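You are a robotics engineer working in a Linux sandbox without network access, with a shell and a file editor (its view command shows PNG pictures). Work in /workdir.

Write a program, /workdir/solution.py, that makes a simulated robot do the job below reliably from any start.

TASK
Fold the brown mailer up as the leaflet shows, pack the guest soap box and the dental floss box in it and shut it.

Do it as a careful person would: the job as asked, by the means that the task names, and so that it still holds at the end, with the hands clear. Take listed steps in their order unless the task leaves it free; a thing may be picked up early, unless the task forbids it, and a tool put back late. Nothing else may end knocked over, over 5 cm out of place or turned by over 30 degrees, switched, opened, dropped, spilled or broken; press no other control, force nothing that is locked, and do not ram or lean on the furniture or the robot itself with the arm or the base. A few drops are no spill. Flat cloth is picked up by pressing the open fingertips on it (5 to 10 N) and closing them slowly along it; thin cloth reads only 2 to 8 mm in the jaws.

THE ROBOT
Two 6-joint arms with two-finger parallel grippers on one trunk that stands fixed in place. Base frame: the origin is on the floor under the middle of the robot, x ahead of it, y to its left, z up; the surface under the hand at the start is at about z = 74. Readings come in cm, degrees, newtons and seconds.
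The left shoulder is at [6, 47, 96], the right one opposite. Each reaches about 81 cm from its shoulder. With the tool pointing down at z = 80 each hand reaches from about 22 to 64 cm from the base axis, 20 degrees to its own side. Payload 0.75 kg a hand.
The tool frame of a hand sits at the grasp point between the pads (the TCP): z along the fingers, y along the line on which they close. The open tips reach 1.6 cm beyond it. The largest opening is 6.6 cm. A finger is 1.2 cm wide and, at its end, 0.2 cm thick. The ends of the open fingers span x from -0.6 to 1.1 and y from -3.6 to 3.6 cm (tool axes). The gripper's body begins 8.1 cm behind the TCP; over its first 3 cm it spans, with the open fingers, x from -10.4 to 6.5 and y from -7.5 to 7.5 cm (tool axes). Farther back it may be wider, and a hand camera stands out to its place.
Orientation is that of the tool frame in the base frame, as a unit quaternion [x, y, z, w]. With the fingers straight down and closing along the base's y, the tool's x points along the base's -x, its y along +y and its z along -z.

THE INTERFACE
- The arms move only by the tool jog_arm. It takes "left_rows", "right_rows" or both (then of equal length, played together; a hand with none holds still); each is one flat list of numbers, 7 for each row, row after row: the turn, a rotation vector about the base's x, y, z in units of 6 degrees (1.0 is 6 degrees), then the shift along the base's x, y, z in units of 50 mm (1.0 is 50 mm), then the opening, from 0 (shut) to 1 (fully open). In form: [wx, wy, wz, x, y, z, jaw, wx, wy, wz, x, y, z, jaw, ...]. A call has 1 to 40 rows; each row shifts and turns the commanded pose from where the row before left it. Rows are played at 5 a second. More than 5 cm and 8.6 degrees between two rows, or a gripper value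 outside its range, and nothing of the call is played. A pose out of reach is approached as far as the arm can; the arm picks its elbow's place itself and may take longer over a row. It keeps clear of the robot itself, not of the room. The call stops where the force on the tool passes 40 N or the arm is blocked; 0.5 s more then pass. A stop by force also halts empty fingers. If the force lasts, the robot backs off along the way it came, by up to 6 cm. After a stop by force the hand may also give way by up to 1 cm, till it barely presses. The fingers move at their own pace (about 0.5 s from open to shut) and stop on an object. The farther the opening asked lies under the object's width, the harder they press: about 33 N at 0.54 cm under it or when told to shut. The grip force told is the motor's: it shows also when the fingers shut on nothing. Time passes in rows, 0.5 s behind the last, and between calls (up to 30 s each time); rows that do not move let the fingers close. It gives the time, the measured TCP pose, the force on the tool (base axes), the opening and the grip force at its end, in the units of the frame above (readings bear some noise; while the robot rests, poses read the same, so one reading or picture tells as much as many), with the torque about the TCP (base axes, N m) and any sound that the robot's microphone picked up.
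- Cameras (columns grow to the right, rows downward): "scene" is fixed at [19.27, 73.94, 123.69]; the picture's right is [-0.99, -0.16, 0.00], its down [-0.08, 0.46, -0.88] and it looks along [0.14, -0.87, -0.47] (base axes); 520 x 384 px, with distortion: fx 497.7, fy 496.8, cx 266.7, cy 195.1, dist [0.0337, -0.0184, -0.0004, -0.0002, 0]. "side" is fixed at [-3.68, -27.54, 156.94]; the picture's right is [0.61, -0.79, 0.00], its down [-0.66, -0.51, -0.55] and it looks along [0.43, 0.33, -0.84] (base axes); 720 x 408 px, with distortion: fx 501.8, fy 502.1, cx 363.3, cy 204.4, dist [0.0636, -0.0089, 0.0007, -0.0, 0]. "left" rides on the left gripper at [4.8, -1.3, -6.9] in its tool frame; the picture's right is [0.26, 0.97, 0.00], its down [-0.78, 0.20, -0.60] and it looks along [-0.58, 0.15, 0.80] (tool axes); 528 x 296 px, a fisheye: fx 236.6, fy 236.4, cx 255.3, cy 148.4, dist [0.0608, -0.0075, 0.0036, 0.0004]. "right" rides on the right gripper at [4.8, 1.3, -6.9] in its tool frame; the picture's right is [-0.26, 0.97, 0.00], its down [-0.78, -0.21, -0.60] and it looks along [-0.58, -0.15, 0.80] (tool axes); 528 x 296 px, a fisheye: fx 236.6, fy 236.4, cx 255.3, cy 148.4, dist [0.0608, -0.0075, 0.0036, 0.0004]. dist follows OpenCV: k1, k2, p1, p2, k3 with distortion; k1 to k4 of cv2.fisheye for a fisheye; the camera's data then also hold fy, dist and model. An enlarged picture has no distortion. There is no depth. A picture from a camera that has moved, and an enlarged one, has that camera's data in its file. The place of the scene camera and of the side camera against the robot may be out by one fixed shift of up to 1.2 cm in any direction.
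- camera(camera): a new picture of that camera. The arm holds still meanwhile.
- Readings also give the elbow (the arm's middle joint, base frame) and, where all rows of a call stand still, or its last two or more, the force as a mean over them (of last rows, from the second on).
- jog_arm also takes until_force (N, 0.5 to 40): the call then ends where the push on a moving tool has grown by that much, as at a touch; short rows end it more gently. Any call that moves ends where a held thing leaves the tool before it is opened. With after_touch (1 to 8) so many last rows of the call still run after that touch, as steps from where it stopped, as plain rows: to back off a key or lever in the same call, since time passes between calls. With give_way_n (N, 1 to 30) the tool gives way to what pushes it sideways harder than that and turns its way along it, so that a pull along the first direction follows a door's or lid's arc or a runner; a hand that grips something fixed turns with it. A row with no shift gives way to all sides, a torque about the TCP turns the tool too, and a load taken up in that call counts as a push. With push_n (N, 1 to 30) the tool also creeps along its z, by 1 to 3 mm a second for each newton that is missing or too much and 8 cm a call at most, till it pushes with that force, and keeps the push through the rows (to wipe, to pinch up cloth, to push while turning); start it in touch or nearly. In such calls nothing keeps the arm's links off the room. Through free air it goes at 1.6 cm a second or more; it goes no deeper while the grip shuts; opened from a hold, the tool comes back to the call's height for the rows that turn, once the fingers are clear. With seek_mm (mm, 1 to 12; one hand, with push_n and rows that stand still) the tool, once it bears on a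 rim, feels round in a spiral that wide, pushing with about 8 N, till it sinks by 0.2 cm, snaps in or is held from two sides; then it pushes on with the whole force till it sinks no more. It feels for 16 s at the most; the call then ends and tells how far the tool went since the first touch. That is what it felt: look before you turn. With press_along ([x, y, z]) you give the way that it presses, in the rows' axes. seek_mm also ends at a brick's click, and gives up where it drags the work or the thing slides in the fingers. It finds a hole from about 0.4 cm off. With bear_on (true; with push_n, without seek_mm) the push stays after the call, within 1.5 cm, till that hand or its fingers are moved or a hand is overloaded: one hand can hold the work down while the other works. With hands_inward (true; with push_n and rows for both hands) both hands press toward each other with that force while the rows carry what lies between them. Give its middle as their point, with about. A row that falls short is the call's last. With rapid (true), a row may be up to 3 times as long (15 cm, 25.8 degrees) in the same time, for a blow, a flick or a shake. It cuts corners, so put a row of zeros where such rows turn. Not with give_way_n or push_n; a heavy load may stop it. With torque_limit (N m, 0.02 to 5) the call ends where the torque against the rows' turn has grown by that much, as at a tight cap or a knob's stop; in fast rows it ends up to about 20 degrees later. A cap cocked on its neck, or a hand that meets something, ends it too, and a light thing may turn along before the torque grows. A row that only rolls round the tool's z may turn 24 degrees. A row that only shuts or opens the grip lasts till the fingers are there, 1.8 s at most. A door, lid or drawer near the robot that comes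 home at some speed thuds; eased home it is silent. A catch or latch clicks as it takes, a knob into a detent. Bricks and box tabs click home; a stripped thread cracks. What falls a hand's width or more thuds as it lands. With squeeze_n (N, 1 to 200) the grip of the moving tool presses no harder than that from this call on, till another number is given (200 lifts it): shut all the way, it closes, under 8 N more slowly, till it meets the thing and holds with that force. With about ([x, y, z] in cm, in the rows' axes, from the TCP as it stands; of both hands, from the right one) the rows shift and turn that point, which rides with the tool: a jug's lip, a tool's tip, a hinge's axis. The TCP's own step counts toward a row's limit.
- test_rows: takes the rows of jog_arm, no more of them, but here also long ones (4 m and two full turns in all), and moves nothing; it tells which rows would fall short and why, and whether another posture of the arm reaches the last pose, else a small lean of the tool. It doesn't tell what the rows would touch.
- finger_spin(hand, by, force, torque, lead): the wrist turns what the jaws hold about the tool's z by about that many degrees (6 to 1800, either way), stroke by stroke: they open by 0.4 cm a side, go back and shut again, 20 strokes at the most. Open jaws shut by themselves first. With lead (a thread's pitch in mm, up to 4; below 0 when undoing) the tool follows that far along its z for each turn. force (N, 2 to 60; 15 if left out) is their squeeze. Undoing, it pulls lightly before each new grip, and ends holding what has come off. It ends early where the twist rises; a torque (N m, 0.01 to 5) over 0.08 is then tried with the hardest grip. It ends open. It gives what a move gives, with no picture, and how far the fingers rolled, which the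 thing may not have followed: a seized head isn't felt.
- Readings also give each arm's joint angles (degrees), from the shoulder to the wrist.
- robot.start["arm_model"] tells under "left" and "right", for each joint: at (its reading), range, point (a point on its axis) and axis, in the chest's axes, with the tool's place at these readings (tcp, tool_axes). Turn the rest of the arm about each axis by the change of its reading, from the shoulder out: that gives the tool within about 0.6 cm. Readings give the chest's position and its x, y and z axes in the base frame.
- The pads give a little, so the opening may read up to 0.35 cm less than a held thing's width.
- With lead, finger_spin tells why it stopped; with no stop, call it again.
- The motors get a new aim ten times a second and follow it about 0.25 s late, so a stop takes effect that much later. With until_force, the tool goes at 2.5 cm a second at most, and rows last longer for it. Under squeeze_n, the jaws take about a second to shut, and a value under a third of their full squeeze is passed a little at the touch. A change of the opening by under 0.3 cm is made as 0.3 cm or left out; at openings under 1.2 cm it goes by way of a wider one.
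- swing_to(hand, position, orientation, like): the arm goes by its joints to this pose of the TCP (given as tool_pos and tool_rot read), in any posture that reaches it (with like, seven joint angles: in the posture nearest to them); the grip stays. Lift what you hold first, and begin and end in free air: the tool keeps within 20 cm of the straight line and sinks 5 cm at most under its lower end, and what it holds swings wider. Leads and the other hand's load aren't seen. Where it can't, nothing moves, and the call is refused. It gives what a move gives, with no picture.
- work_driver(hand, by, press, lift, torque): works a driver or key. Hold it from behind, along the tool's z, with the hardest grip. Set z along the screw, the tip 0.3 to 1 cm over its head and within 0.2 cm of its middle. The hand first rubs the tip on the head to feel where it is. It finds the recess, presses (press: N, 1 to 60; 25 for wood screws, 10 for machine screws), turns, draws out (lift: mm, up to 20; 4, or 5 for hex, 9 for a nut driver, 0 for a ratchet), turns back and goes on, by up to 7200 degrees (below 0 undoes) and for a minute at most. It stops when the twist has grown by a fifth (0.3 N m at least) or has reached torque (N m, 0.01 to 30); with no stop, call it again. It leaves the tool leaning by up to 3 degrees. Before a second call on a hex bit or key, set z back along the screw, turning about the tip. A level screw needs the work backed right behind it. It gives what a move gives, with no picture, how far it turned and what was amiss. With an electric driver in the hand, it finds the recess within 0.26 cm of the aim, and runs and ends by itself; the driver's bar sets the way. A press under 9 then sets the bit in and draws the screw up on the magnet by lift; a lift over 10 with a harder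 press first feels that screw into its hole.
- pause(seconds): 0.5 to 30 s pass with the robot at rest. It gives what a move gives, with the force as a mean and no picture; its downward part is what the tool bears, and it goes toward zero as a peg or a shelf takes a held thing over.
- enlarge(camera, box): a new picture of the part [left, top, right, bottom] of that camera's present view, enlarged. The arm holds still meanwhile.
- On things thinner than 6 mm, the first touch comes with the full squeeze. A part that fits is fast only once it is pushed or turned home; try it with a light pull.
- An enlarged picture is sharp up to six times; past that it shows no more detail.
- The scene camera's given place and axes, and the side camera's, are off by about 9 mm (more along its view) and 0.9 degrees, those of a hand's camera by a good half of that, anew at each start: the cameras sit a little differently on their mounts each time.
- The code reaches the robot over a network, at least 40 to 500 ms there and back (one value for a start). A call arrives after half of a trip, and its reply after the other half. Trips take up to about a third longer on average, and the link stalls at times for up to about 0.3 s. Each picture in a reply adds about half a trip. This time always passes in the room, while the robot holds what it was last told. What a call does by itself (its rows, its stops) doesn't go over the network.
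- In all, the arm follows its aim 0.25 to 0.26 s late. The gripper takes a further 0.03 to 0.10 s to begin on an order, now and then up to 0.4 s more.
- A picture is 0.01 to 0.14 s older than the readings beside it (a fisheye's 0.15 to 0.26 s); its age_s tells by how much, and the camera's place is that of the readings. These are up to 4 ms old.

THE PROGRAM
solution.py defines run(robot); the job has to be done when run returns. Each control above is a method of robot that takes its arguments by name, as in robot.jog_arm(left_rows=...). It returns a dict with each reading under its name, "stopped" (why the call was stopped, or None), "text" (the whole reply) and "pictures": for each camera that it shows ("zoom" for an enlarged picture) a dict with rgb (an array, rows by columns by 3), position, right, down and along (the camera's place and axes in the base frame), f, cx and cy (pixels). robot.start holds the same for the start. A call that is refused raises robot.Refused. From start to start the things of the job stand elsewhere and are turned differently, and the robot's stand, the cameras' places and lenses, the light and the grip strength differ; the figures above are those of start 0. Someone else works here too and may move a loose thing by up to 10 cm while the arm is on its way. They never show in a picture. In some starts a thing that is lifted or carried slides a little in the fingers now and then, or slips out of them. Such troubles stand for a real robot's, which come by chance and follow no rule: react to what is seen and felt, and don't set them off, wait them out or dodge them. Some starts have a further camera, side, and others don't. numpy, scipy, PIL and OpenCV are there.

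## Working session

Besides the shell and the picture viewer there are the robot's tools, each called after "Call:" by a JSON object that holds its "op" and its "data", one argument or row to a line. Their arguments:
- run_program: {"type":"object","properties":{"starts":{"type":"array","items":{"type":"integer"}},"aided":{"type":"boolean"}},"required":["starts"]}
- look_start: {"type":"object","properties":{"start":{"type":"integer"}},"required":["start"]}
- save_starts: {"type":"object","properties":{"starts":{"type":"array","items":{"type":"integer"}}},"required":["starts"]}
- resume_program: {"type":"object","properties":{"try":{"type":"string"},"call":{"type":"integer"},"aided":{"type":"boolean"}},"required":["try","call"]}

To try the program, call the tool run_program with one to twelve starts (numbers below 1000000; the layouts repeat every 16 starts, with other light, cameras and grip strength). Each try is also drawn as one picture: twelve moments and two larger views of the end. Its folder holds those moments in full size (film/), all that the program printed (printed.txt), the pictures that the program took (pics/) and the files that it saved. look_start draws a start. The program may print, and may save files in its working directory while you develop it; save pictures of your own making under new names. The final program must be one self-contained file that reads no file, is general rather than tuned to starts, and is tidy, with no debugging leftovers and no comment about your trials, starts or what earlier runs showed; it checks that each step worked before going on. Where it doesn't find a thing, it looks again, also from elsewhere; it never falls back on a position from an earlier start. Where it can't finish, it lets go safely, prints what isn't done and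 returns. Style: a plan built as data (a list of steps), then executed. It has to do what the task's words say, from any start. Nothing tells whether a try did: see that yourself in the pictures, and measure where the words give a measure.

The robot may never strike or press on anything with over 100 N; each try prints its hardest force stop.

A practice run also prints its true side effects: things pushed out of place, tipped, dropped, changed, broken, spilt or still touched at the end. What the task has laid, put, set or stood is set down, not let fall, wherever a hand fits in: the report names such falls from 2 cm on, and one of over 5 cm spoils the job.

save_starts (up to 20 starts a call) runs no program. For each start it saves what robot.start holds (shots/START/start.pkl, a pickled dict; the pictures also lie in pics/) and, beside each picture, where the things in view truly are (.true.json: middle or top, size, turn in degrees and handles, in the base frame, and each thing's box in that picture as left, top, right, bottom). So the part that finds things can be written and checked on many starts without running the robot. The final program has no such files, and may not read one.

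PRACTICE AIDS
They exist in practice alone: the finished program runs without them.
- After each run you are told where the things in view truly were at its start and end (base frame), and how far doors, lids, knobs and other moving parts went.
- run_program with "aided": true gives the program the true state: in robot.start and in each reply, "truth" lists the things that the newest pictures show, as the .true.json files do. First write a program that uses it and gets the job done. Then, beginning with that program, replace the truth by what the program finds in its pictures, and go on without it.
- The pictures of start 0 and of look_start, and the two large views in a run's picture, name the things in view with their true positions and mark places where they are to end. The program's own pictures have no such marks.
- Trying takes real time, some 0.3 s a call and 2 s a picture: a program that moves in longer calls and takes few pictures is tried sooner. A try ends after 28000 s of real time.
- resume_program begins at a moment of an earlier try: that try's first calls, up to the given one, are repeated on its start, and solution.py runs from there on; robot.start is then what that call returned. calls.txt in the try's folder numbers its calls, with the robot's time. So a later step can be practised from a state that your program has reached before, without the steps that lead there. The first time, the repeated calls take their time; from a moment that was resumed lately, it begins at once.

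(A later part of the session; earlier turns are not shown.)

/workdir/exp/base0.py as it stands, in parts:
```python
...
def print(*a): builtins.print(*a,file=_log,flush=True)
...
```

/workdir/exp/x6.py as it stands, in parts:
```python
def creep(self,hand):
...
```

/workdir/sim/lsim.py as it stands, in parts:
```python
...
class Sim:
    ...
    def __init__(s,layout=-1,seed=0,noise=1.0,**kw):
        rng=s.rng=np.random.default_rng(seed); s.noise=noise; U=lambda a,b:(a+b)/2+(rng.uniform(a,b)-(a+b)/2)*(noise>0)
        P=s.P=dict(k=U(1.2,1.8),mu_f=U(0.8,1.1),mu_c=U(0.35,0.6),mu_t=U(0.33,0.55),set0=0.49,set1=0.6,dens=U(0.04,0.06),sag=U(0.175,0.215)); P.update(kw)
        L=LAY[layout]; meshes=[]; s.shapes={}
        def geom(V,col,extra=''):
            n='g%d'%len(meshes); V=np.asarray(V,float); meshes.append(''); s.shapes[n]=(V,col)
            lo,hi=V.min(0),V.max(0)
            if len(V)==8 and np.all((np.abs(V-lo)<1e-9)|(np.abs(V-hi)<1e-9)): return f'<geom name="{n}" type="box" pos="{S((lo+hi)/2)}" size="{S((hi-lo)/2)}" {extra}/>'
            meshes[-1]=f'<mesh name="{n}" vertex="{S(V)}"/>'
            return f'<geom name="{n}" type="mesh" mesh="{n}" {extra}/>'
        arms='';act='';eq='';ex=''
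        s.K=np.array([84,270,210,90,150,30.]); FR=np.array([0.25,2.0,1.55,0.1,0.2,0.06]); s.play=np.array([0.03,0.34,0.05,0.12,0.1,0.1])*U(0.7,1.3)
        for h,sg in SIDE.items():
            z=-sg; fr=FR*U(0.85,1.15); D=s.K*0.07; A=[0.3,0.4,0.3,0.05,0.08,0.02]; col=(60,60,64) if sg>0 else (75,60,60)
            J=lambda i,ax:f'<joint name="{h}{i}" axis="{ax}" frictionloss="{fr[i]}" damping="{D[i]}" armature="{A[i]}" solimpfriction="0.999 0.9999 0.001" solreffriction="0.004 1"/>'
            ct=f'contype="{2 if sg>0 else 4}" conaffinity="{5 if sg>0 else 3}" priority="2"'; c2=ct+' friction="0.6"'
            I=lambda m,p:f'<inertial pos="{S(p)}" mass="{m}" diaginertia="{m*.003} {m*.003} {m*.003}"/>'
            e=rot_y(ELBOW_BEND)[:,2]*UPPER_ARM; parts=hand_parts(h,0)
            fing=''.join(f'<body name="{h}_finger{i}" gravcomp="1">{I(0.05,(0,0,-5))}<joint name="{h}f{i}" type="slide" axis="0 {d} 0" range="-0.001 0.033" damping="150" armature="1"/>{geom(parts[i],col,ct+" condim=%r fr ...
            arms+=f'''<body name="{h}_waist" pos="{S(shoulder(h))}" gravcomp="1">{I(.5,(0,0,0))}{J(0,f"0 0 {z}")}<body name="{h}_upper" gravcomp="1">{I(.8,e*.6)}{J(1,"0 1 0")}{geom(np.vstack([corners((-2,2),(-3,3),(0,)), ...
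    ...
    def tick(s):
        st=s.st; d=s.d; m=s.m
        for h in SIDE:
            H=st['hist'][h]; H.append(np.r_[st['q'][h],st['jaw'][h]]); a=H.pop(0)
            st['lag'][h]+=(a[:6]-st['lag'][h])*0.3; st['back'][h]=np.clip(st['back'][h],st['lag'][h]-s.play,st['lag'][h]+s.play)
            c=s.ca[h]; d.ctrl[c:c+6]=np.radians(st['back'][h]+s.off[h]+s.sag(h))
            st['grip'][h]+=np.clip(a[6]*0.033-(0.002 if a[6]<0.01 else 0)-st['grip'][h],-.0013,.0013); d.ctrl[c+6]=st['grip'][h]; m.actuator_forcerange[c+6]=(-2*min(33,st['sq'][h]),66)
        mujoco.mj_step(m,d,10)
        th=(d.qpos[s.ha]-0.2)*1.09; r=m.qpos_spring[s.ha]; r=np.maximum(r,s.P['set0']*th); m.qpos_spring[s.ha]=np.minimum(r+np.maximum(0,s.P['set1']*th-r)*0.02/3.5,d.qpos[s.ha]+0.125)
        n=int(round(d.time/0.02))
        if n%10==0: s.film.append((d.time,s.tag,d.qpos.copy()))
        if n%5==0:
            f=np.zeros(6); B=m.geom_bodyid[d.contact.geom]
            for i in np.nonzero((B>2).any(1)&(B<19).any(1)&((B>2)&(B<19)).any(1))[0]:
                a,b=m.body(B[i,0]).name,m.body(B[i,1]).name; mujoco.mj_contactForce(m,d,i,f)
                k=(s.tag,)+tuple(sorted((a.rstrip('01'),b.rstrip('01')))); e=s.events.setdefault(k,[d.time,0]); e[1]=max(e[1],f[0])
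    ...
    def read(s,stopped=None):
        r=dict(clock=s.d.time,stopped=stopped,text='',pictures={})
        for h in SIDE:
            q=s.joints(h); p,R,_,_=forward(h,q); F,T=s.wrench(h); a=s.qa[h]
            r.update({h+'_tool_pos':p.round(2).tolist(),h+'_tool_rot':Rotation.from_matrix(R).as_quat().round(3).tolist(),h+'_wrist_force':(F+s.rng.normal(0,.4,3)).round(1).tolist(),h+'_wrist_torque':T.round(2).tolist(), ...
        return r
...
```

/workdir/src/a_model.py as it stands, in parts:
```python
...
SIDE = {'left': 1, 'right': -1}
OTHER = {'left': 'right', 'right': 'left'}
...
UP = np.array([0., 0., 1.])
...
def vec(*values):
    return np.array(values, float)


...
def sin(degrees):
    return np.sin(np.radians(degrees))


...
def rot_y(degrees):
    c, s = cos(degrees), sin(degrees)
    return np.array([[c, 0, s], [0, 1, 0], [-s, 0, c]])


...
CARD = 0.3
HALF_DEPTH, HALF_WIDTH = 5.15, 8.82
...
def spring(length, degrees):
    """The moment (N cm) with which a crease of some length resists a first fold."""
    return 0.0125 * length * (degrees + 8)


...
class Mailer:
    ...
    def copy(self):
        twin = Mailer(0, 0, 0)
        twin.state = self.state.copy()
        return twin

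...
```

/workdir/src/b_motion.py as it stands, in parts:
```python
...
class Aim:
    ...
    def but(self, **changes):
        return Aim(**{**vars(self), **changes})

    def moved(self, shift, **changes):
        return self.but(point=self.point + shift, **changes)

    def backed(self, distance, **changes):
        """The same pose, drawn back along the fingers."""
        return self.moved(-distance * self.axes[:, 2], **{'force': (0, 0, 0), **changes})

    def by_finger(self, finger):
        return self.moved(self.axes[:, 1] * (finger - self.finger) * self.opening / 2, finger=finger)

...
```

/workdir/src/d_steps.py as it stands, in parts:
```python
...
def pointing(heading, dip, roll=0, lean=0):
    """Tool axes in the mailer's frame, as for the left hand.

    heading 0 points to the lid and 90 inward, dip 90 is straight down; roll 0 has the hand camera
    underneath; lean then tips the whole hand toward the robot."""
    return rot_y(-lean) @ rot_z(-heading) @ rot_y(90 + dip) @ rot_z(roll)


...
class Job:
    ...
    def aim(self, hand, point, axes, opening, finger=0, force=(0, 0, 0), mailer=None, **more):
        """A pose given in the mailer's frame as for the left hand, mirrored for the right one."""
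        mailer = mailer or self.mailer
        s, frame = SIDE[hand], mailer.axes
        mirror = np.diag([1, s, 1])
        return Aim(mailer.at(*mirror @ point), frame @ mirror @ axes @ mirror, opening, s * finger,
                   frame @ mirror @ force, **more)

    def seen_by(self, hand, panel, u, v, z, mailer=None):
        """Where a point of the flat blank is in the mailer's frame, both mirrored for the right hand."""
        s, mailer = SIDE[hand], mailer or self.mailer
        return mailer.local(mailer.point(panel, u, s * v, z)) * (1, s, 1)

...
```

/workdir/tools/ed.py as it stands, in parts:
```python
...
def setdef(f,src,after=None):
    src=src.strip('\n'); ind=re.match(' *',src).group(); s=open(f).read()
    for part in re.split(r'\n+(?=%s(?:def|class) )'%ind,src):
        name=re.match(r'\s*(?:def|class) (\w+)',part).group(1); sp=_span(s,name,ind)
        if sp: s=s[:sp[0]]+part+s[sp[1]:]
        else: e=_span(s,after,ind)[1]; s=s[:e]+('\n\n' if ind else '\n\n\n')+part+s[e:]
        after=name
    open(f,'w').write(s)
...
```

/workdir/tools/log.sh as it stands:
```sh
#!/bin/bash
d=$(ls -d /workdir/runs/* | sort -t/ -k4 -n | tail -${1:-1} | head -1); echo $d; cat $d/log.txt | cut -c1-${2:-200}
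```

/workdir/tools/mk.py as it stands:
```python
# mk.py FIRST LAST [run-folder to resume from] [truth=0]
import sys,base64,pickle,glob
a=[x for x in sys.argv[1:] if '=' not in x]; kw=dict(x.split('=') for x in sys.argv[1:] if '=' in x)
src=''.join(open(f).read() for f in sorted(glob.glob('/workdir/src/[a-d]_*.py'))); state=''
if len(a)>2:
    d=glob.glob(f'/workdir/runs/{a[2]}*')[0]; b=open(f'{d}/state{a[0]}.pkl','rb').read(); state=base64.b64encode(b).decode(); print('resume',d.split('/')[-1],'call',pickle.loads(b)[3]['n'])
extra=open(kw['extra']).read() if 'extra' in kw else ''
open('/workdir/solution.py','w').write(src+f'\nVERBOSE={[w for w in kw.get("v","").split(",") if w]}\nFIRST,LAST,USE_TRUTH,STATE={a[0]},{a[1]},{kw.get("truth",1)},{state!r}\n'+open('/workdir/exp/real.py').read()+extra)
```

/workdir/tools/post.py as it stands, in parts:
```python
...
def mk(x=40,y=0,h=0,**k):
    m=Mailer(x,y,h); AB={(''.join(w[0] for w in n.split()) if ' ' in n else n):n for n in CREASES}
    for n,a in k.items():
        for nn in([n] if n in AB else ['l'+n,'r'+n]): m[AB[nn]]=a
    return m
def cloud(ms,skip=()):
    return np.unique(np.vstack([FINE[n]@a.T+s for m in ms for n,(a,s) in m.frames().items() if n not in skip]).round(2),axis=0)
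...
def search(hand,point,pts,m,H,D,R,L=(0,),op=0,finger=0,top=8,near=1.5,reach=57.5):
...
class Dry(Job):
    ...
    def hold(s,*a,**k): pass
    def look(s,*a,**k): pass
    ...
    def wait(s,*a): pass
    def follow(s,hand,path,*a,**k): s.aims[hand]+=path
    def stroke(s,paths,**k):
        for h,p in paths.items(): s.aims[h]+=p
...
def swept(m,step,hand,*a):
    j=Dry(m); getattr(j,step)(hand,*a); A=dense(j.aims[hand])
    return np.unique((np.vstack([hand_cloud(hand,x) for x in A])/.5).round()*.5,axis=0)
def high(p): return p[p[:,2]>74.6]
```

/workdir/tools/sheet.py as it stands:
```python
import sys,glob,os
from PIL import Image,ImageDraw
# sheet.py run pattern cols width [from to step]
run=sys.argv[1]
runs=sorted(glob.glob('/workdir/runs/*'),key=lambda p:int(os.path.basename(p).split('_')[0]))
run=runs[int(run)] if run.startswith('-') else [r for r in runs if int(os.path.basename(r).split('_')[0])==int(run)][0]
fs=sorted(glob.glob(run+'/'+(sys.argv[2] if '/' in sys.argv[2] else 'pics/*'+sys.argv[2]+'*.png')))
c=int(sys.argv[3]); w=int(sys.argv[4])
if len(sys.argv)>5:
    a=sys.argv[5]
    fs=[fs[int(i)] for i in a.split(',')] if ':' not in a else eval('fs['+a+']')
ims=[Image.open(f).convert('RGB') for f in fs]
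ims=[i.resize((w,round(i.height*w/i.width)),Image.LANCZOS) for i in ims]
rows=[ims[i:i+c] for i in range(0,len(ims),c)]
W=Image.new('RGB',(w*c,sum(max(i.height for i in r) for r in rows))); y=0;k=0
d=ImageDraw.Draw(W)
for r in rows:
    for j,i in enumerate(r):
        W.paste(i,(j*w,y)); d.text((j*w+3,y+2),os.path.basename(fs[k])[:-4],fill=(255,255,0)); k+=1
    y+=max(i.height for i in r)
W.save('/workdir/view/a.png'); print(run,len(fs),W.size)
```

Call:
{"op": "resume_program", "data": {
  "try": "029_start1",
  "call": 181,
  "aided": true
}}

```text
start 1: the program ran to its end; ended at 447 s after 34 calls; force stops 0; side effects: order box is still touched; picture: runs/030_start1/film.png
truly, at the start (base frame, cm): brown mailer middle [32.8, 1.0, 74.1], turned -114.0 degrees; guest soap box middle [45.9, 35.8, 74.9], turned 141.0 degrees; brown mailer inside top [33.2, 0.8, 74.3], turned -114.0 degrees; dental floss box middle [29.4, -27.3, 74.8], turned 27.0 degrees; brown mailer left front ear middle [30.0, 14.0, 74.1], turned to -0.0 degrees (shut 90.0, open 0.0); brown mailer left outer wall middle [37.7, 11.7, 74.1], turned to -0.0 degrees (shut 90.0, open 0.0); brown mailer right wall top middle [26.6, -12.7, 74.1], turned to -0.0 degrees (shut 90.0, open 0.0); brown mailer left wall top middle [39.0, 14.6, 74.1], turned to -0.0 degrees (shut 90.0, open 0.0); brown mailer right inner wall middle [25.3, -15.5, 74.1], turned to -0.0 degrees (shut 90.0, open 0.0); brown mailer right outer wall middle [27.9, -9.7, 74.1], turned to -0.0 degrees (shut 90.0, open 0.0); brown mailer left inner wall middle [40.3, 17.5, 74.1], turned to -0.0 degrees (shut 90.0, open 0.0); brown mailer right front ear middle [21.1, -5.5, 74.1], turned to -0.0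 degrees (shut 90.0, open 0.0); brown mailer right back ear middle [35.5, -12.1, 74.1], turned to 0.0 degrees (shut 90.0, open 0.0); brown mailer front wall middle [25.5, 4.3, 74.1], turned to 0.0 degrees (shut 90.0, open 0.0); brown mailer left back ear middle [44.4, 7.5, 74.1], turned to 0.0 degrees (shut 90.0, open 0.0); brown mailer right lid wing middle [43.3, -14.6, 74.1], turned to 0.0 degrees (shut 90.0, open 0.0)
truly, at the end (base frame, cm): brown mailer middle [38.8, 0.2, 74.1], turned -88.0 degrees; guest soap box middle [45.9, 35.8, 74.9], turned 141.0 degrees; brown mailer inside top [39.2, 0.2, 74.3], turned -88.0 degrees; dental floss box middle [29.4, -27.3, 74.8], turned 27.0 degrees; brown mailer left lid wing middle [47.3, 10.3, 84.3], turned to 1.3 degrees (shut 90.0, open 0.0); brown mailer front wall middle [30.8, -0.1, 74.2], turned to 0.1 degrees (shut 90.0, open 0.0); brown mailer lid middle [47.7, 0.5, 84.3], turned to -0.9 degrees (shut 90.0, open 0.0); brown mailer left back ear middle [44.2, 11.1, 76.9], turned to 8.2 degrees (shut 90.0, open 0.0); brown mailer left outer wall middle [38.4, 12.0, 74.1], turned to 0.0 degrees (shut 90.0, open 0.0); brown mailer back wall middle [44.9, 0.4, 76.9], turned to 70.3 degrees (shut 90.0, open 0.0); brown mailer left front ear middle [30.5, 10.7, 74.2], turned to 0.0 degrees (shut 90.0, open 0.0); brown mailer tuck flap middle [50.3, 0.6, 91.3], turned to 1.0 degrees (shut 90.0, open 0.0); brown mailer left wall top middle [38.3, 15.2, 74.2], turned to 1.2 degrees (shut 90.0, open 0.0); brown mailer left inner wall middle [38.2, 18.3, 74.8], turned to 11.1 degrees (shut 90.0, open 0.0); brown mailer right front ear middle [31.3, -10.8, 74.2], turned to 0.2 degrees (shut 90.0, open 0.0); brown mailer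 right outer wall middle [39.2, -11.5, 74.1], turned to -0.0 degrees (shut 90.0, open 0.0)
truly, parts that move: brown mailer left front ear turns from 90 (shut) to 0 (open) degrees: -0 at the start, -0 to -0 on the way, 0 at the end; brown mailer left outer wall turns from 90 (shut) to 0 (open) degrees: -0 at the start, -1.2 to 0.8 on the way, 0 at the end; brown mailer right wall top turns from 90 (shut) to 0 (open) degrees: -0 at the start, -0 to 0.7 on the way, 0.7 at the end; brown mailer left wall top turns from 90 (shut) to 0 (open) degrees: -0 at the start, -0 to 1.6 on the way, 1.2 at the end; brown mailer right inner wall turns from 90 (shut) to 0 (open) degrees: -0 at the start, -0 to 12.9 on the way, 12.9 at the end; brown mailer right outer wall turns from 90 (shut) to 0 (open) degrees: -0 at the start, -0 to 0.3 on the way, -0 at the end; brown mailer left inner wall turns from 90 (shut) to 0 (open) degrees: -0 at the start, -0 to 11.2 on the way, 11.1 at the end; brown mailer right front ear turns from 90 (shut) to 0 (open) degrees: -0 at the start, -0 to 0.3 on the way, 0.2 at the end
```

```bash
cd /workdir && tools/log.sh
```

```text
/workdir/runs/030_start1
11 ('creep', 'left') t=257 call 182
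   wait c186 M 38.8 0.1 2.0 | back=114 lbe=5 li=11 rbe=6 ri=13 
   wait c189 M 38.8 0.1 2.0 | back=70 lbe=8 
   wait c192 M 38.8 0.1 2.0 | back=113 lbe=5 
   wait c195 M 38.8 0.1 2.0 | back=70 lbe=8 
   wait c198 M 38.8 0.2 2.0 | back=121 lbe=2 rbe=2 
   wait c201 M 38.8 0.2 2.0 | back=70 lbe=8 
   wait c204 M 38.8 0.2 2.0 | back=121 lbe=2 
   wait c206 M 38.8 0.2 2.0 |  
   wait c208 M 38.8 0.2 2.0 |  
   wait c211 M 38.8 0.2 2.0 | back=70 lbe=8 
   wait c213 M 38.8 0.2 2.0 |  
   end c215 M 38.8 0.2 2.0 |  
```

```bash
cd /workdir
sed -i "s/P.get(\"low\",-5)/-10/; s/set0=0.49,set1=0.6,/set1=U(0.5,0.62),/; s/s.P\['set0'\]/0.85*s.P['set1']/" sim/lsim.py
export OMP_NUM_THREADS=1; python3 sim/dev.py 6 7 init=back=70,lbe=8 film=12 view=270,10,160,35 half=16 at=-3,0,6 tr=1,33,42,2
```

```text
6 ('flick_front', 'left') t=32 M 40.1 -0.1 -7 | front=14 back=69 lbe=8
     max  front=34 |     bottom/Rf 16N@12; Lf/world 28N@23; front/Lf 13N@24
FAILED Bumped('stopped in row 20 (left hand): the force on the tool passed its limit')
7 ('raise_front', 'left') t=50 M 44.4 -1.8 -17 | front=58 back=73 lbe=8 rw=4
     max  front=88 |     bottom/Rf 17N@32; front/Lf 54N@46; R wing/R_hand 4N@49; STOP/stopped in row 20 (L hand): t 40N@49
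33.2 (-4.89 -1.96 7.26) (-0.33 -4.10 11.52) M 40.1 -0.1 -7 | front=14 
33.6 (-2.43 -1.37 9.55) (0.92 -4.62 14.21) M 40.1 -0.1 -7 | front=14 
34.0 (-0.82 -0.78 11.70) (1.08 -4.94 16.45) M 40.1 -0.1 -7 | front=13 
34.4 (0.10 -0.16 13.54) (0.39 -4.97 18.06) M 40.1 -0.1 -7 | front=13 
34.8 (0.22 0.81 14.87) (-1.04 -4.29 18.85) M 40.1 -0.1 -7 | front=13 
35.2 (0.21 2.33 15.68) (-2.57 -2.74 18.88) M 40.1 -0.1 -7 | front=13 
35.6 (-0.32 4.48 16.04) (-4.43 -0.13 18.36) M 40.1 -0.1 -7 | front=13 
36.0 (-0.83 7.50 15.82) (-5.98 3.62 17.22) M 40.1 -0.1 -7 | front=13 
36.4 (-1.33 11.55 15.35) (-7.25 8.69 15.95) M 40.1 -0.1 -7 | front=13 
36.8 (-1.87 16.65 14.77) (-8.24 14.94 14.85) M 40.1 -0.1 -7 | front=13 
37.2 (-1.80 18.78 14.44) (-8.25 17.42 14.47) M 40.1 -0.1 -7 | front=13 
38.4 (-2.07 18.89 14.27) (-8.44 17.18 14.42) M 40.1 -0.1 -7 | front=13 
38.8 (-3.95 18.01 12.74) (-9.71 14.85 13.42) M 40.1 -0.1 -7 | front=13 
39.2 (-5.85 17.12 11.33) (-10.58 12.61 12.25) M 40.1 -0.1 -7 | front=13 
39.6 (-7.42 16.09 10.03) (-10.78 10.49 10.93) M 40.1 -0.1 -7 | front=13 
40.0 (-8.97 14.82 8.97) (-10.74 8.51 9.70) M 40.1 -0.1 -7 | front=13 
40.4 (-10.11 13.13 8.03) (-10.18 6.55 8.62) M 40.1 -0.1 -7 | front=13 
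40.8 (-11.01 10.98 7.00) (-9.32 4.63 7.61) M 40.1 -0.1 -7 | front=13 
41.2 (-11.64 8.40 6.10) (-8.37 2.71 6.85) M 40.1 -0.1 -7 | front=13 
41.6 (-12.08 5.49 5.11) (-7.48 0.89 6.25) M 40.1 -0.1 -7 | front=13 
```

View /workdir/view/a.png

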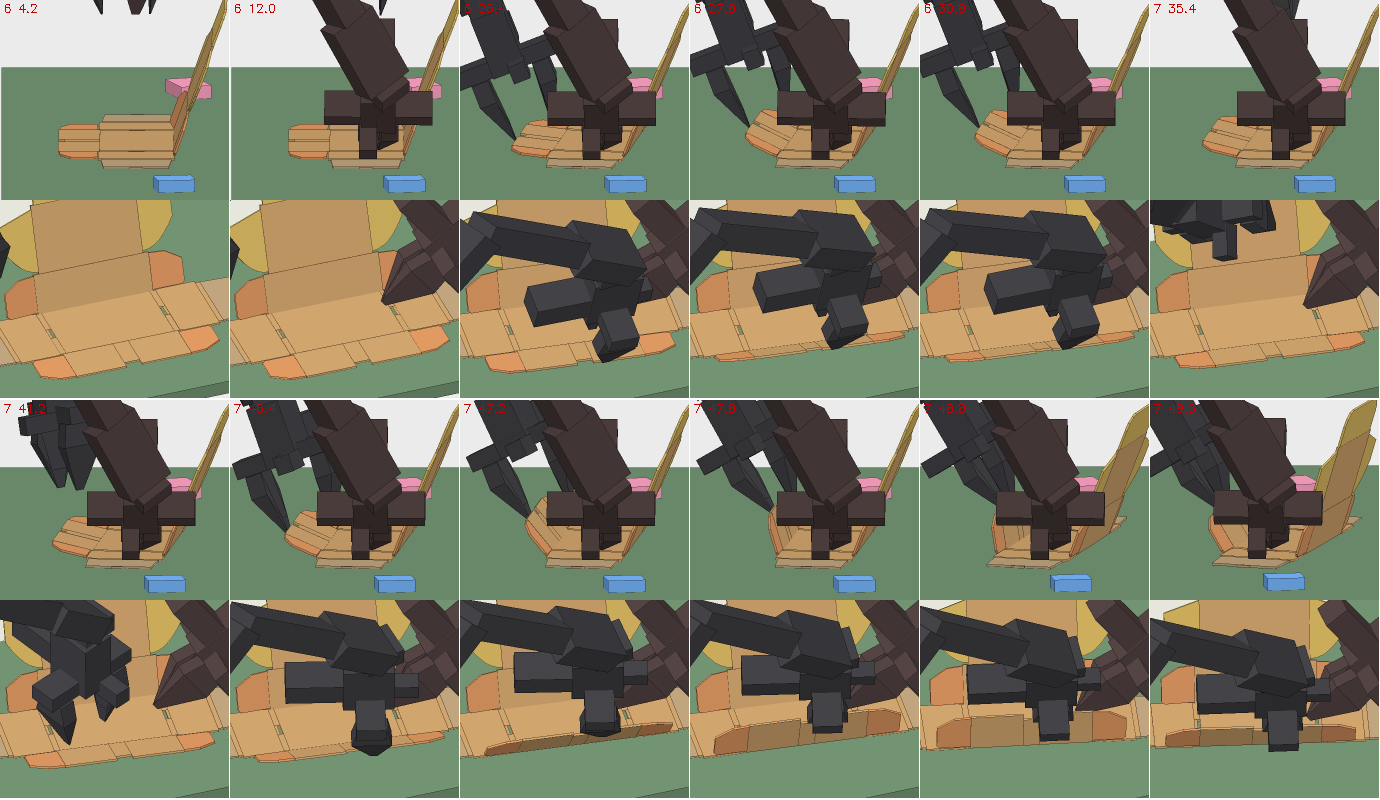

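```bash
cd /workdir && tools/e <<'EOF'
setdef(D,'''
    def raise_front(self, hand):
        self.hold(OTHER[hand], *FRONT_PIN)
        self.look()
        start = self.mailer['front']
        axes = pointing(12, 60, -90)

        def at(angle, under=1.3, push=0, **more):
            edge = vec(-HALF_DEPTH, -2.6, CARD / 2) + rot_y(angle) @ (-5.75, 0, -CARD / 2)
            point = edge + under * (axes[:, 2] if angle < 60 else rot_y(angle)[:, 0])
            return self.aim(hand, point, axes, 6, 1, rot_y(angle) @ UP * push / 5, **{'pace': 0.7, **more})

        under = np.clip(5.75 * sin(start) - 0.4, 0.3, 1.3)
        entry = at(start, under).moved(-1.2 * self.mailer.axes[:, 0])
        path = [entry.moved(3 * UP), entry, at(start + 4, under + 0.3)]
        path += [at(angle, push=spring(17, angle - start)) for angle in np.linspace(start + 18, 128, 8)]
        self.follow(hand, path + [at(144, push=spring(17, 220), rows=5)], 1)
        self.arms.wait(9)
        self.arms.stroke({hand: [at(angle, push=spring(17, 2 * angle - 170)) for angle in (125, 100, 80)]
                          + [at(55, -1.5, pace=2)]})
        self.mailer['front'] = 78
''')
sub(D,"self.hold(OTHER[hand], 'pin', (1.6, 7.2), (90, 37))","self.hold(OTHER[hand], *FRONT_PIN)")
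sub(D,"LOOKOUTS = ","FRONT_PIN = ('pin', (1.6, 7.2), (90, 37), 0, 28)\nLOOKOUTS = ")
EOF
export OMP_NUM_THREADS=1; cat > /tmp/a.py <<'EOF'
exec(open('/workdir/tools/post.py').read())
X=40
m=mk(X,back=70,front=14); sw=swept(m,'raise_front','left')
ms=[mk(X,back=76,front=b) for b in(60,75,90,105,120,131,141)]; pts=high(cloud(ms)); pts=np.vstack([pts,sw]); pts=pts[pts[:,1]<2]
for u,v in((2.5,3),(2.5,5),(2.2,6.5)):
    print('S',u,v); search('right',(u,v,0.4),pts,m,(80,90,100),range(30,59,4),range(-180,180,15),top=3)
EOF
time python3 /tmp/a.py
```

```text
S 2.5 3
-0.40 part 4 (80, 38, -90, 0) r 44 [ 39.  47.  97. 103.  32. -44.]
-0.43 part 5 (90, 38, -105, 0) r 46 [ 36.  50.  91.  88.  40. -22.]
-0.47 part 2 (90, 46, -120, 0) r 47 [38. 48. 89. 72. 35.  9.]
S 2.5 5
0.18 part 0 (90, 42, 105, 0) r 45 [ 36.  47.  95.  83.  38. 131.]
0.13 part 0 (90, 42, -105, 0) r 46 [ 35.  47.  94.  81.  38. -18.]
-0.03 part 0 (90, 34, -15, 0) r 45 [  34.   49.   96.   94.   44. -121.]
S 2.2 6.5
0.60 part 0 (100, 46, 75, 0) r 47 [  34.   47.   90. -114.  -44.  -12.]
0.53 part 0 (100, 50, 75, 0) r 47 [  35.   46.   89. -120.  -42.   -5.]
0.52 part 5 (100, 42, 75, 0) r 46 [  33.   48.   91. -108.  -46.  -18.]
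real	0m14.573s
user	0m12.270s
sys	0m2.210s
```

```bash
cd /workdir && tools/e <<'EOF'
sub(D,"FRONT_PIN = ('pin', (1.6, 7.2), (90, 37), 0, 28)","FRONT_PIN = ('pin', (2.1, 5.8), (92, 44, -105), 0, 27)")
EOF
export OMP_NUM_THREADS=1; python3 sim/dev.py 6 7 init=back=70,lbe=8 film=12 view=90,10 half=14 at=-3,0,6; python3 sim/dev.py 6 7 init=back=70,lbe=8 seeds=8
```

```text
6 ('flick_front', 'left') t=30 M 39.5 0.2 -3 | front=17 back=69 lbe=8
     max  front=39 |     bottom/Rf 34N@11; Lf/world 16N@21; front/Lf 14N@22
7 ('raise_front', 'left') t=62 M 39.5 0.2 -3 | front=82 back=69 lbe=8
     max  front=136 |     bottom/Rf 28N@30; front/Lf 13N@45
1 k1.51 f1.09 c0.39 t0.54 M 41.5 -0.6 -3 | front=74 back=72 lbe=9 lfe=-4 rfe=-4 
2 k1.36 f0.89 c0.55 t0.35 M 40.7 0.3 1 | front=79 back=69 lbe=8 lfe=-4 rfe=-4 
3 k1.25 f0.87 c0.55 t0.46 M 39.4 -0.0 -0 | front=70 back=69 lbe=8 lfe=-4 rfe=-4 
4 k1.77 f0.95 c0.59 t0.35 M 40.1 0.4 -7 | front=79 back=70 lbe=8 
5 k1.68 f1.04 c0.48 t0.39 M 39.1 0.2 -2 | front=70 back=68 lbe=6 lfe=-4 rfe=-4 
6 k1.52 f0.90 c0.44 t0.41 M 40.9 0.5 -1 | front=85 back=69 lbe=9 lfe=-3 rfe=-3 
7 k1.58 f1.07 c0.54 t0.38 M 39.1 -0.1 -5 | front=73 back=67 lbe=10 
8 k1.40 f1.10 c0.43 t0.50 M 39.1 -1.5 -0 | front=83 back=71 lbe=7 lfe=-4 rfe=-4 
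```

View /workdir/view/a.png

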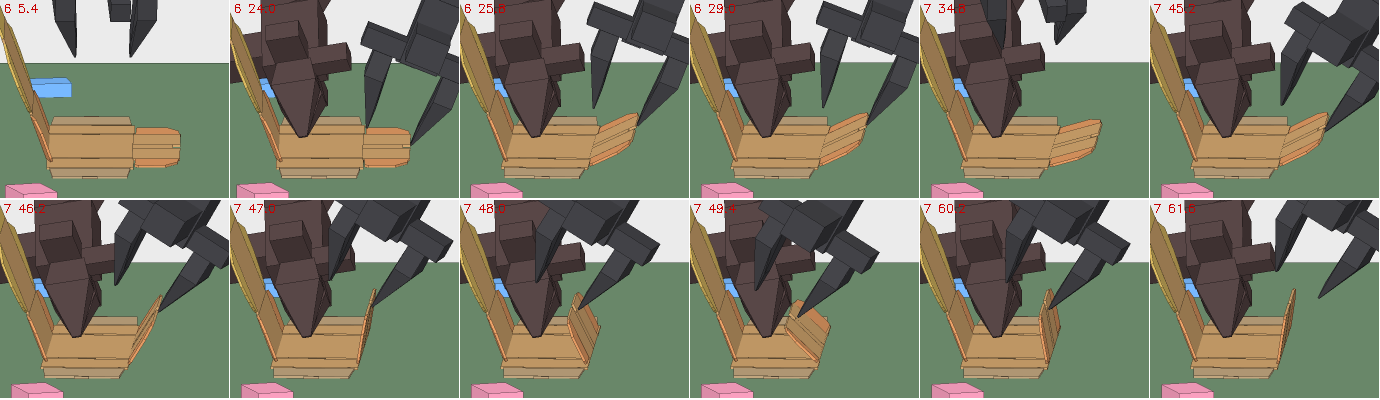

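```bash
cd /workdir && export OMP_NUM_THREADS=1; python3 sim/dev.py 8 11 init=back=70,front=76,i=12 ; python3 sim/dev.py 13 13 init=back=84,front=84,i=12,be=78,fe=78 film=18 view=180,15 half=15 at=0,8,6
```

```text
8 ('fold_ear', 'right', 'front') t=34 M 38.9 -0.2 -0 | front=75 back=69 li=12 rfe=83 ri=11
     max  front=86 rfe=140 |     bottom/Lf 27N@13; R front ear/Rf 4N@20; front/Rf 3N@24
9 ('fold_ear', 'right', 'back') t=54 M 39.3 -0.0 3 | front=76 back=67 li=12 rbe=76 rfe=82 rw=6 ri=11
     max  rbe=129 rw=21 |     bottom/Lf 30N@34; R back ear/Rf 5N@41; R wing/Rf 4N@43; back/Rf 4N@44
10 ('fold_ear', 'left', 'front') t=86 M 39.2 0.5 3 | front=75 back=66 lfe=83 li=12 rbe=75 rfe=82 rw=5 ri=11
     max  front=87 lfe=140 |     bottom/Lf 21N@54; bottom/Rf 26N@65; L front ear/Lf 4N@72; front/Lf 5N@76; front/Rf 4N@76
11 ('fold_ear', 'left', 'back') t=106 M 39.7 0.2 -2 | front=76 back=65 lbe=68 lfe=82 lw=7 li=12 rbe=75 rfe=82 rw=5 ri=11
     max  back=74 lbe=117 lw=21 |     bottom/Rf 28N@86; L back ear/Lf 5N@93; L wing/Lf 4N@95; back/Lf 4N@97
13 ('roll_side', 'left', 'clamp', 'front') t=36 M 38.3 -2.3 0 | front=82 back=82 lbe=81 lfe=82 lo=53 lt=13 li=14 rbe=79 rfe=76 ri=10
     max  lbe=91 lfe=92 lo=91 lt=32 li=23 ro=11 |     front/Rf 70N@12; L inner/Lf 7N@21; L top/Lf 9N@23; L outer/Lf 12N@24
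```

View /workdir/view/a.png

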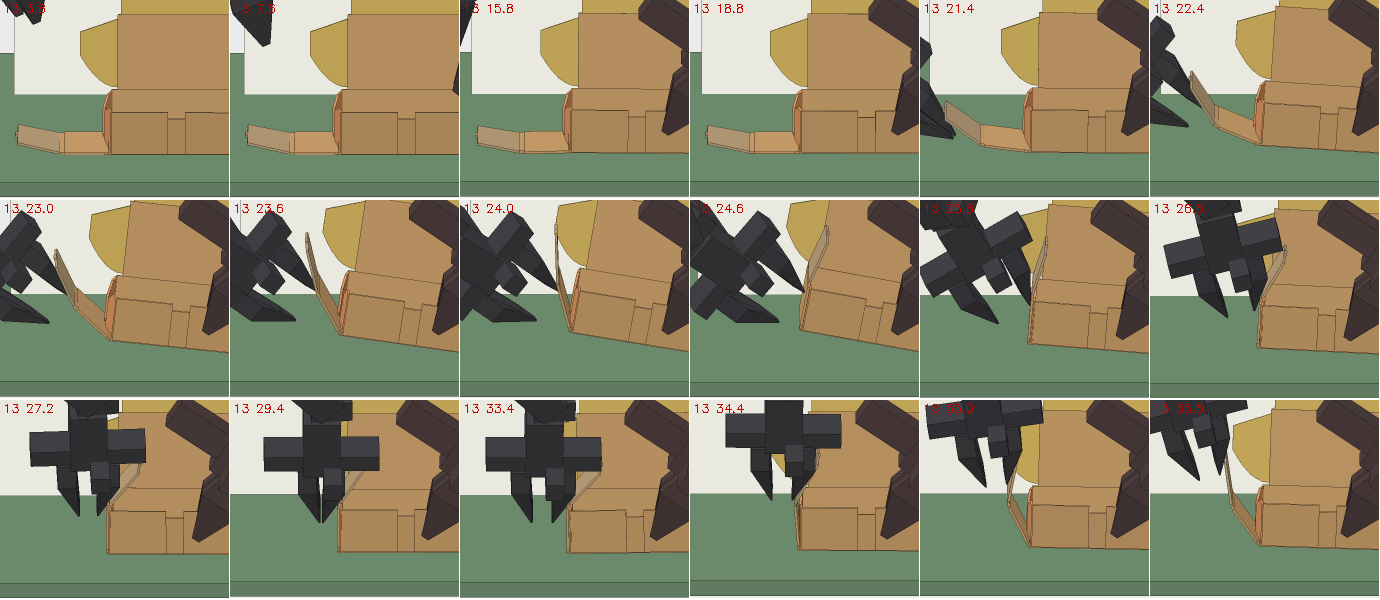

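```bash
cd /workdir && tools/e <<'EOF'
setdef(D,'''
    def roll_side(self, hand, *hold):
        self.hold(OTHER[hand], *hold)
        self.look()
        shape = self.mailer.copy()

        def at(v, z, dip, opening, **more):
            axes = pointing(90, dip, -90) @ rot_y(-np.interp(v, (10, 18), (25, 5)))
            return self.aim(hand, (0, v, z), axes, opening, -1, **{'pace': 0.8, **more})

        def on(outer, curl, radius=3.9):
            shape[hand + ' outer'], shape[hand + ' top'], shape[hand + ' inner'] = outer, curl, curl
            return self.seen_by(hand, hand + ' inner', 0, 15.31 + radius, -0.1, shape)[1:]

        path = [at(24, 4, 40, 0), at(22.3, 0.6, 40, 0), at(20.4, 0.6, 40, 0), at(19.4, 1.6, 40, 0), at(*on(17, 8), 38, 0),
                at(*on(30, 12), 38, 1), at(*on(46, 20), 38, 3), at(*on(58, 30), 38, 4.5), at(*on(70, 39), 42, 4.8),
                at(*on(82, 47), 55, 4.8), at(*on(88, 55), 70, 4.3), at(*on(90, 64), 82, 3.7), at(*on(90, 73), 90, 3)]
        pinch = path[-1].by_finger(SIDE[hand])
        path += [pinch.but(opening=0.95, rows=6), at(8.35, 2.7, 90, 0.3, rows=2), at(8.35, 2.7, 90, 0.3, rows=3)]
        self.follow(hand, path, 1)
        self.arms.wait(2)
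        self.arms.stroke({hand: [at(7.2, 3, 90, 2.6, rows=3), at(7.2, 3, 90, 2.6).backed(6), at(12, 10, 75, 2.6, pace=3)]})
        for name in ('outer', 'top', 'inner'):
            self.mailer[f'{hand} {name}'] = 90
''')
sub(D,"grip.but(opening=0, force=-4 * UP, rows=3)","grip.but(opening=0, force=-14 * UP, rows=3)")
EOF
export OMP_NUM_THREADS=1; python3 sim/dev.py 13 13 init=back=72,front=78,i=12,be=78,fe=78 film=18 view=180,15 half=15 at=0,8,6
```

```text
13 ('roll_side', 'left', 'clamp', 'front') t=38 M 38.2 -0.8 0 | front=79 back=71 lbe=78 lfe=81 lo=51 lt=29 li=67 rbe=79 rfe=76 ri=10
     max  lbe=96 lfe=95 lo=91 lt=59 li=118 |     front/Rf 68N@11; L inner/Lf 34N@22; L top/Lf 8N@26; L outer/Lf 34N@27
```

View /workdir/view/a.png

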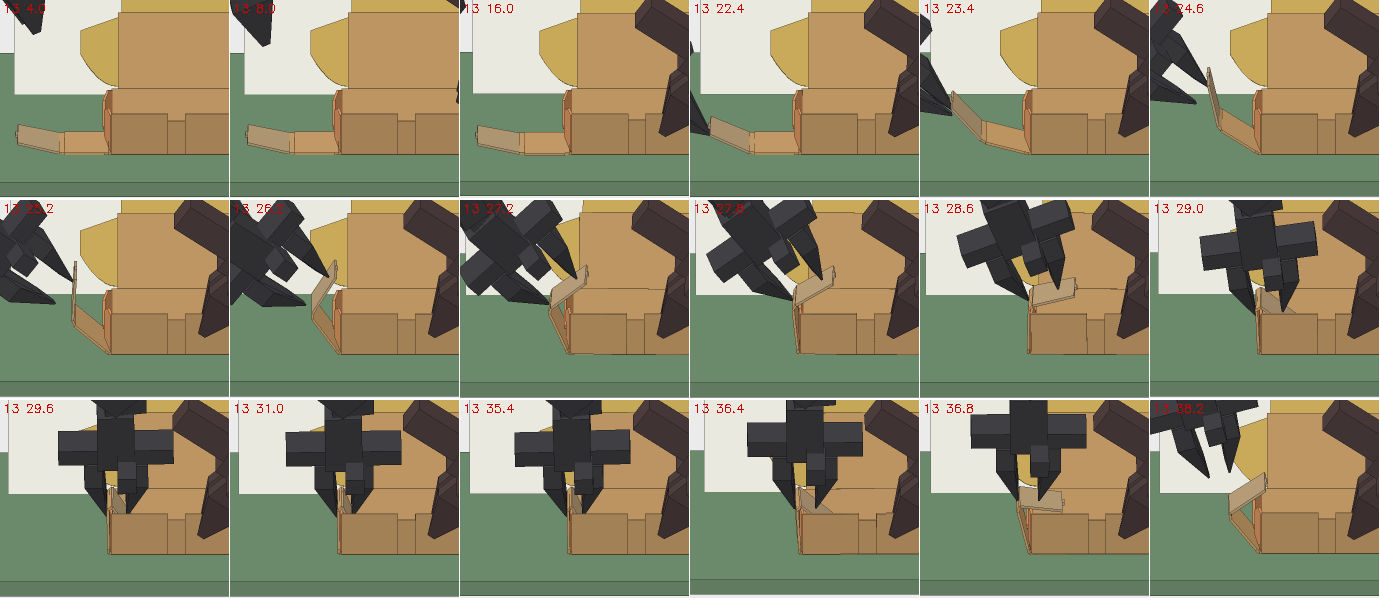

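```bash
cd /workdir && cat > exp/x7.py <<'EOF'

PLAN=[None]*12+PLAN[6:12]+[PLAN[13]]
EOF
python3 tools/mk.py 12 18 030 extra=exp/x7.py v=roll,raise
```

```text
resume 030_start1 call 214
```

Call:
{"op": "resume_program", "data": {
  "try": "030_start1",
  "call": 214,
  "aided": true
}}

```text
start 1: the program ran to its end; ended at 468 s after 13 calls; force stops 0; side effects: order box is still touched; picture: runs/031_start1/film.png
truly, at the start (base frame, cm): brown mailer middle [32.8, 1.0, 74.1], turned -114.0 degrees; guest soap box middle [45.9, 35.8, 74.9], turned 141.0 degrees; brown mailer inside top [33.2, 0.8, 74.3], turned -114.0 degrees; dental floss box middle [29.4, -27.3, 74.8], turned 27.0 degrees; brown mailer left front ear middle [30.0, 14.0, 74.1], turned to -0.0 degrees (shut 90.0, open 0.0); brown mailer left outer wall middle [37.7, 11.7, 74.1], turned to -0.0 degrees (shut 90.0, open 0.0); brown mailer right wall top middle [26.6, -12.7, 74.1], turned to -0.0 degrees (shut 90.0, open 0.0); brown mailer left wall top middle [39.0, 14.6, 74.1], turned to -0.0 degrees (shut 90.0, open 0.0); brown mailer right inner wall middle [25.3, -15.5, 74.1], turned to -0.0 degrees (shut 90.0, open 0.0); brown mailer right outer wall middle [27.9, -9.7, 74.1], turned to -0.0 degrees (shut 90.0, open 0.0); brown mailer left inner wall middle [40.3, 17.5, 74.1], turned to -0.0 degrees (shut 90.0, open 0.0); brown mailer right front ear middle [21.1, -5.5, 74.1], turned to -0.0 degrees (shut 90.0, open 0.0); brown mailer right back ear middle [35.5, -12.1, 74.1], turned to 0.0 degrees (shut 90.0, open 0.0); brown mailer front wall middle [25.5, 4.3, 74.1], turned to 0.0 degrees (shut 90.0, open 0.0); brown mailer left back ear middle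 [44.4, 7.5, 74.1], turned to 0.0 degrees (shut 90.0, open 0.0); brown mailer right lid wing middle [43.3, -14.6, 74.1], turned to 0.0 degrees (shut 90.0, open 0.0)
truly, at the end (base frame, cm): brown mailer middle [37.1, 0.8, 74.1], turned -77.0 degrees; guest soap box middle [45.9, 35.8, 74.9], turned 141.0 degrees; brown mailer inside top [37.5, 0.9, 74.3], turned -77.0 degrees; dental floss box middle [29.4, -27.3, 74.8], turned 27.0 degrees; brown mailer right outer wall middle [39.8, -10.7, 74.1], turned to 0.0 degrees (shut 90.0, open 0.0); brown mailer right back ear middle [45.3, -8.3, 76.8], turned to 5.6 degrees (shut 90.0, open 0.0); brown mailer front wall middle [29.3, -1.1, 74.2], turned to 0.1 degrees (shut 90.0, open 0.0); brown mailer right wall top middle [40.5, -13.8, 74.2], turned to 0.1 degrees (shut 90.0, open 0.0); brown mailer right inner wall middle [41.2, -16.8, 74.7], turned to 12.1 degrees (shut 90.0, open 0.0); brown mailer back wall middle [43.1, 2.2, 76.9], turned to 69.8 degrees (shut 90.0, open 0.0); brown mailer right front ear middle [31.9, -11.5, 74.2], turned to 0.2 degrees (shut 90.0, open 0.0); brown mailer right lid wing middle [48.0, -6.7, 84.3], turned to 0.1 degrees (shut 90.0, open 0.0); brown mailer left front ear middle [26.9, 9.4, 74.2], turned to 0.0 degrees (shut 90.0, open 0.0); brown mailer lid middle [45.8, 2.8, 84.3], turned to -0.7 degrees (shut 90.0, open 0.0); brown mailer left outer wall middle [34.4, 12.2, 74.2], turned to 0.0 degrees (shut 90.0, open 0.0); brown mailer left back ear middle [40.2, 12.5, 76.8], turned to 8.2 degrees (shut 90.0, open 0.0)
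truly, parts that move: brown mailer left front ear turns from 90 (shut) to 0 (open) degrees: -0 at the start, -0 to -0 on the way, 0 at the end; brown mailer left outer wall turns from 90 (shut) to 0 (open) degrees: -0 at the start, -0.5 to -0 on the way, 0 at the end; brown mailer right wall top turns from 90 (shut) to 0 (open) degrees: -0 at the start, -0 to 0.7 on the way, 0.1 at the end; brown mailer left wall top turns from 90 (shut) to 0 (open) degrees: -0 at the start, -0 to 1.3 on the way, 1.1 at the end; brown mailer right inner wall turns from 90 (shut) to 0 (open) degrees: -0 at the start, -0 to 12.8 on the way, 12.1 at the end; brown mailer right outer wall turns from 90 (shut) to 0 (open) degrees: -0 at the start, -0 to 0.1 on the way, 0 at the end; brown mailer left inner wall turns from 90 (shut) to 0 (open) degrees: -0 at the start, -0 to 11.1 on the way, 11.1 at the end; brown mailer right front ear turns from 90 (shut) to 0 (open) degrees: -0 at the start, -0 to 0.3 on the way, 0.2 at the end
```

```bash
cd /workdir && tools/log.sh; python3 tools/sheet.py -1 zoom 4 340
```

```text
/workdir/runs/031_start1
12 ('flick_front', 'left') t=447 call 215
   look c225 M 37.1 0.8 13.0 | back=70 lbe=8 li=11 rbe=6 ri=12 
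      err M -0.2 0.1 -0.1 | 
   TXT call 226 left hand out of reach, approached as far as the arm can: row 23 (row 23: joint 6 at its end (1 is at the shoulder); short by 0.3 cm and 1.0 degrees)
  File "solution.py", line 429, in play
    raise Bumped('a pose was out of reach')
<run_path>.Bumped: a pose was out of reach
Traceback (most recent call last):
AttributeError: '_idat' object has no attribute 'fileno'

During handling of the above exception, another exception occurred:

Traceback (most recent call last):
  File "/workdir/tools/sheet.py", line 21, in <module>
    W.save('/workdir/view/a.png'); print(run,len(fs),W.size)
    ~~~~~~^^^^^^^^^^^^^^^^^^^^^^^
ValueError: cannot write empty image
```

View /workdir/view/a.png

```bash
cd /workdir && cat > exp/x7.py <<'EOF'

PLAN=[None]*11+PLAN[6:12]+[PLAN[13]]
EOF
python3 tools/mk.py 11 17 029 extra=exp/x7.py v=roll,raise
```

```text
resume 029_start1 call 181
```

Call:
{"op": "resume_program", "data": {
  "try": "029_start1",
  "call": 181,
  "aided": true
}}

```text
start 1: the program ran to its end; ended at 344 s after 43 calls; force stops 1, the hardest at 45 N; side effects: order box is still touched; picture: runs/032_start1/film.png
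truly, at the start (base frame, cm): brown mailer middle [32.8, 1.0, 74.1], turned -114.0 degrees; guest soap box middle [45.9, 35.8, 74.9], turned 141.0 degrees; brown mailer inside top [33.2, 0.8, 74.3], turned -114.0 degrees; dental floss box middle [29.4, -27.3, 74.8], turned 27.0 degrees; brown mailer left front ear middle [30.0, 14.0, 74.1], turned to -0.0 degrees (shut 90.0, open 0.0); brown mailer left outer wall middle [37.7, 11.7, 74.1], turned to -0.0 degrees (shut 90.0, open 0.0); brown mailer right wall top middle [26.6, -12.7, 74.1], turned to -0.0 degrees (shut 90.0, open 0.0); brown mailer left wall top middle [39.0, 14.6, 74.1], turned to -0.0 degrees (shut 90.0, open 0.0); brown mailer right inner wall middle [25.3, -15.5, 74.1], turned to -0.0 degrees (shut 90.0, open 0.0); brown mailer right outer wall middle [27.9, -9.7, 74.1], turned to -0.0 degrees (shut 90.0, open 0.0); brown mailer left inner wall middle [40.3, 17.5, 74.1], turned to -0.0 degrees (shut 90.0, open 0.0); brown mailer right front ear middle [21.1, -5.5, 74.1], turned to -0.0 degrees (shut 90.0, open 0.0); brown mailer right back ear middle [35.5, -12.1, 74.1], turned to 0.0 degrees (shut 90.0, open 0.0); brown mailer front wall middle [25.5, 4.3, 74.1], turned to 0.0 degrees (shut 90.0, open 0.0); brown mailer left back ear middle [44.4, 7.5, 74.1], turned to 0.0 degrees (shut 90.0, open 0.0); brown mailer right lid wing middle [43.3, -14.6, 74.1], turned to 0.0 degrees (shut 90.0, open 0.0)
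truly, at the end (base frame, cm): brown mailer middle [39.4, 0.2, 74.1], turned -91.0 degrees; guest soap box middle [45.9, 35.8, 74.9], turned 141.0 degrees; brown mailer inside top [39.8, 0.2, 74.3], turned -91.0 degrees; dental floss box middle [26.4, -27.0, 74.8], turned 30.0 degrees; brown mailer right inner wall middle [39.1, -17.9, 74.6], turned to 9.6 degrees (shut 90.0, open 0.0); brown mailer right front ear middle [31.3, -10.4, 74.2], turned to 0.3 degrees (shut 90.0, open 0.0); brown mailer right wall top middle [39.2, -14.8, 74.2], turned to -1.3 degrees (shut 90.0, open 0.0); brown mailer back wall middle [45.6, 0.1, 76.9], turned to 69.1 degrees (shut 90.0, open 0.0); brown mailer right outer wall middle [39.2, -11.6, 74.2], turned to 0.2 degrees (shut 90.0, open 0.0); brown mailer front wall middle [31.4, 0.3, 74.2], turned to 0.0 degrees (shut 90.0, open 0.0); brown mailer left outer wall middle [39.6, 11.9, 74.2], turned to 0.1 degrees (shut 90.0, open 0.0); brown mailer left back ear middle [45.4, 10.8, 76.8], turned to 8.2 degrees (shut 90.0, open 0.0); brown mailer left front ear middle [31.7, 11.0, 74.2], turned to 0.0 degrees (shut 90.0, open 0.0); brown mailer left wall top middle [39.7, 15.1, 74.2], turned to 1.0 degrees (shut 90.0, open 0.0); brown mailer lid middle [48.5, 0.0, 84.2], turned to -0.5 degrees (shut 90.0, open 0.0); brown mailer right back ear middle [45.2, -10.7, 76.8], turned to 5.6 degrees (shut 90.0, open 0.0)
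truly, parts that move: brown mailer left front ear turns from 90 (shut) to 0 (open) degrees: -0 at the start, -0 to -0 on the way, 0 at the end; brown mailer left outer wall turns from 90 (shut) to 0 (open) degrees: -0 at the start, -0 to 0.1 on the way, 0.1 at the end; brown mailer right wall top turns from 90 (shut) to 0 (open) degrees: -0 at the start, -1.3 to 0.7 on the way, -1.3 at the end; brown mailer left wall top turns from 90 (shut) to 0 (open) degrees: -0 at the start, -0 to 1.3 on the way, 1 at the end; brown mailer right inner wall turns from 90 (shut) to 0 (open) degrees: -0 at the start, -0 to 12.8 on the way, 9.6 at the end; brown mailer right outer wall turns from 90 (shut) to 0 (open) degrees: -0 at the start, -0 to 0.2 on the way, 0.2 at the end; brown mailer left inner wall turns from 90 (shut) to 0 (open) degrees: -0 at the start, -0 to 11.1 on the way, 11.1 at the end; brown mailer right front ear turns from 90 (shut) to 0 (open) degrees: -0 at the start, -0 to 0.3 on the way, 0.3 at the end
```

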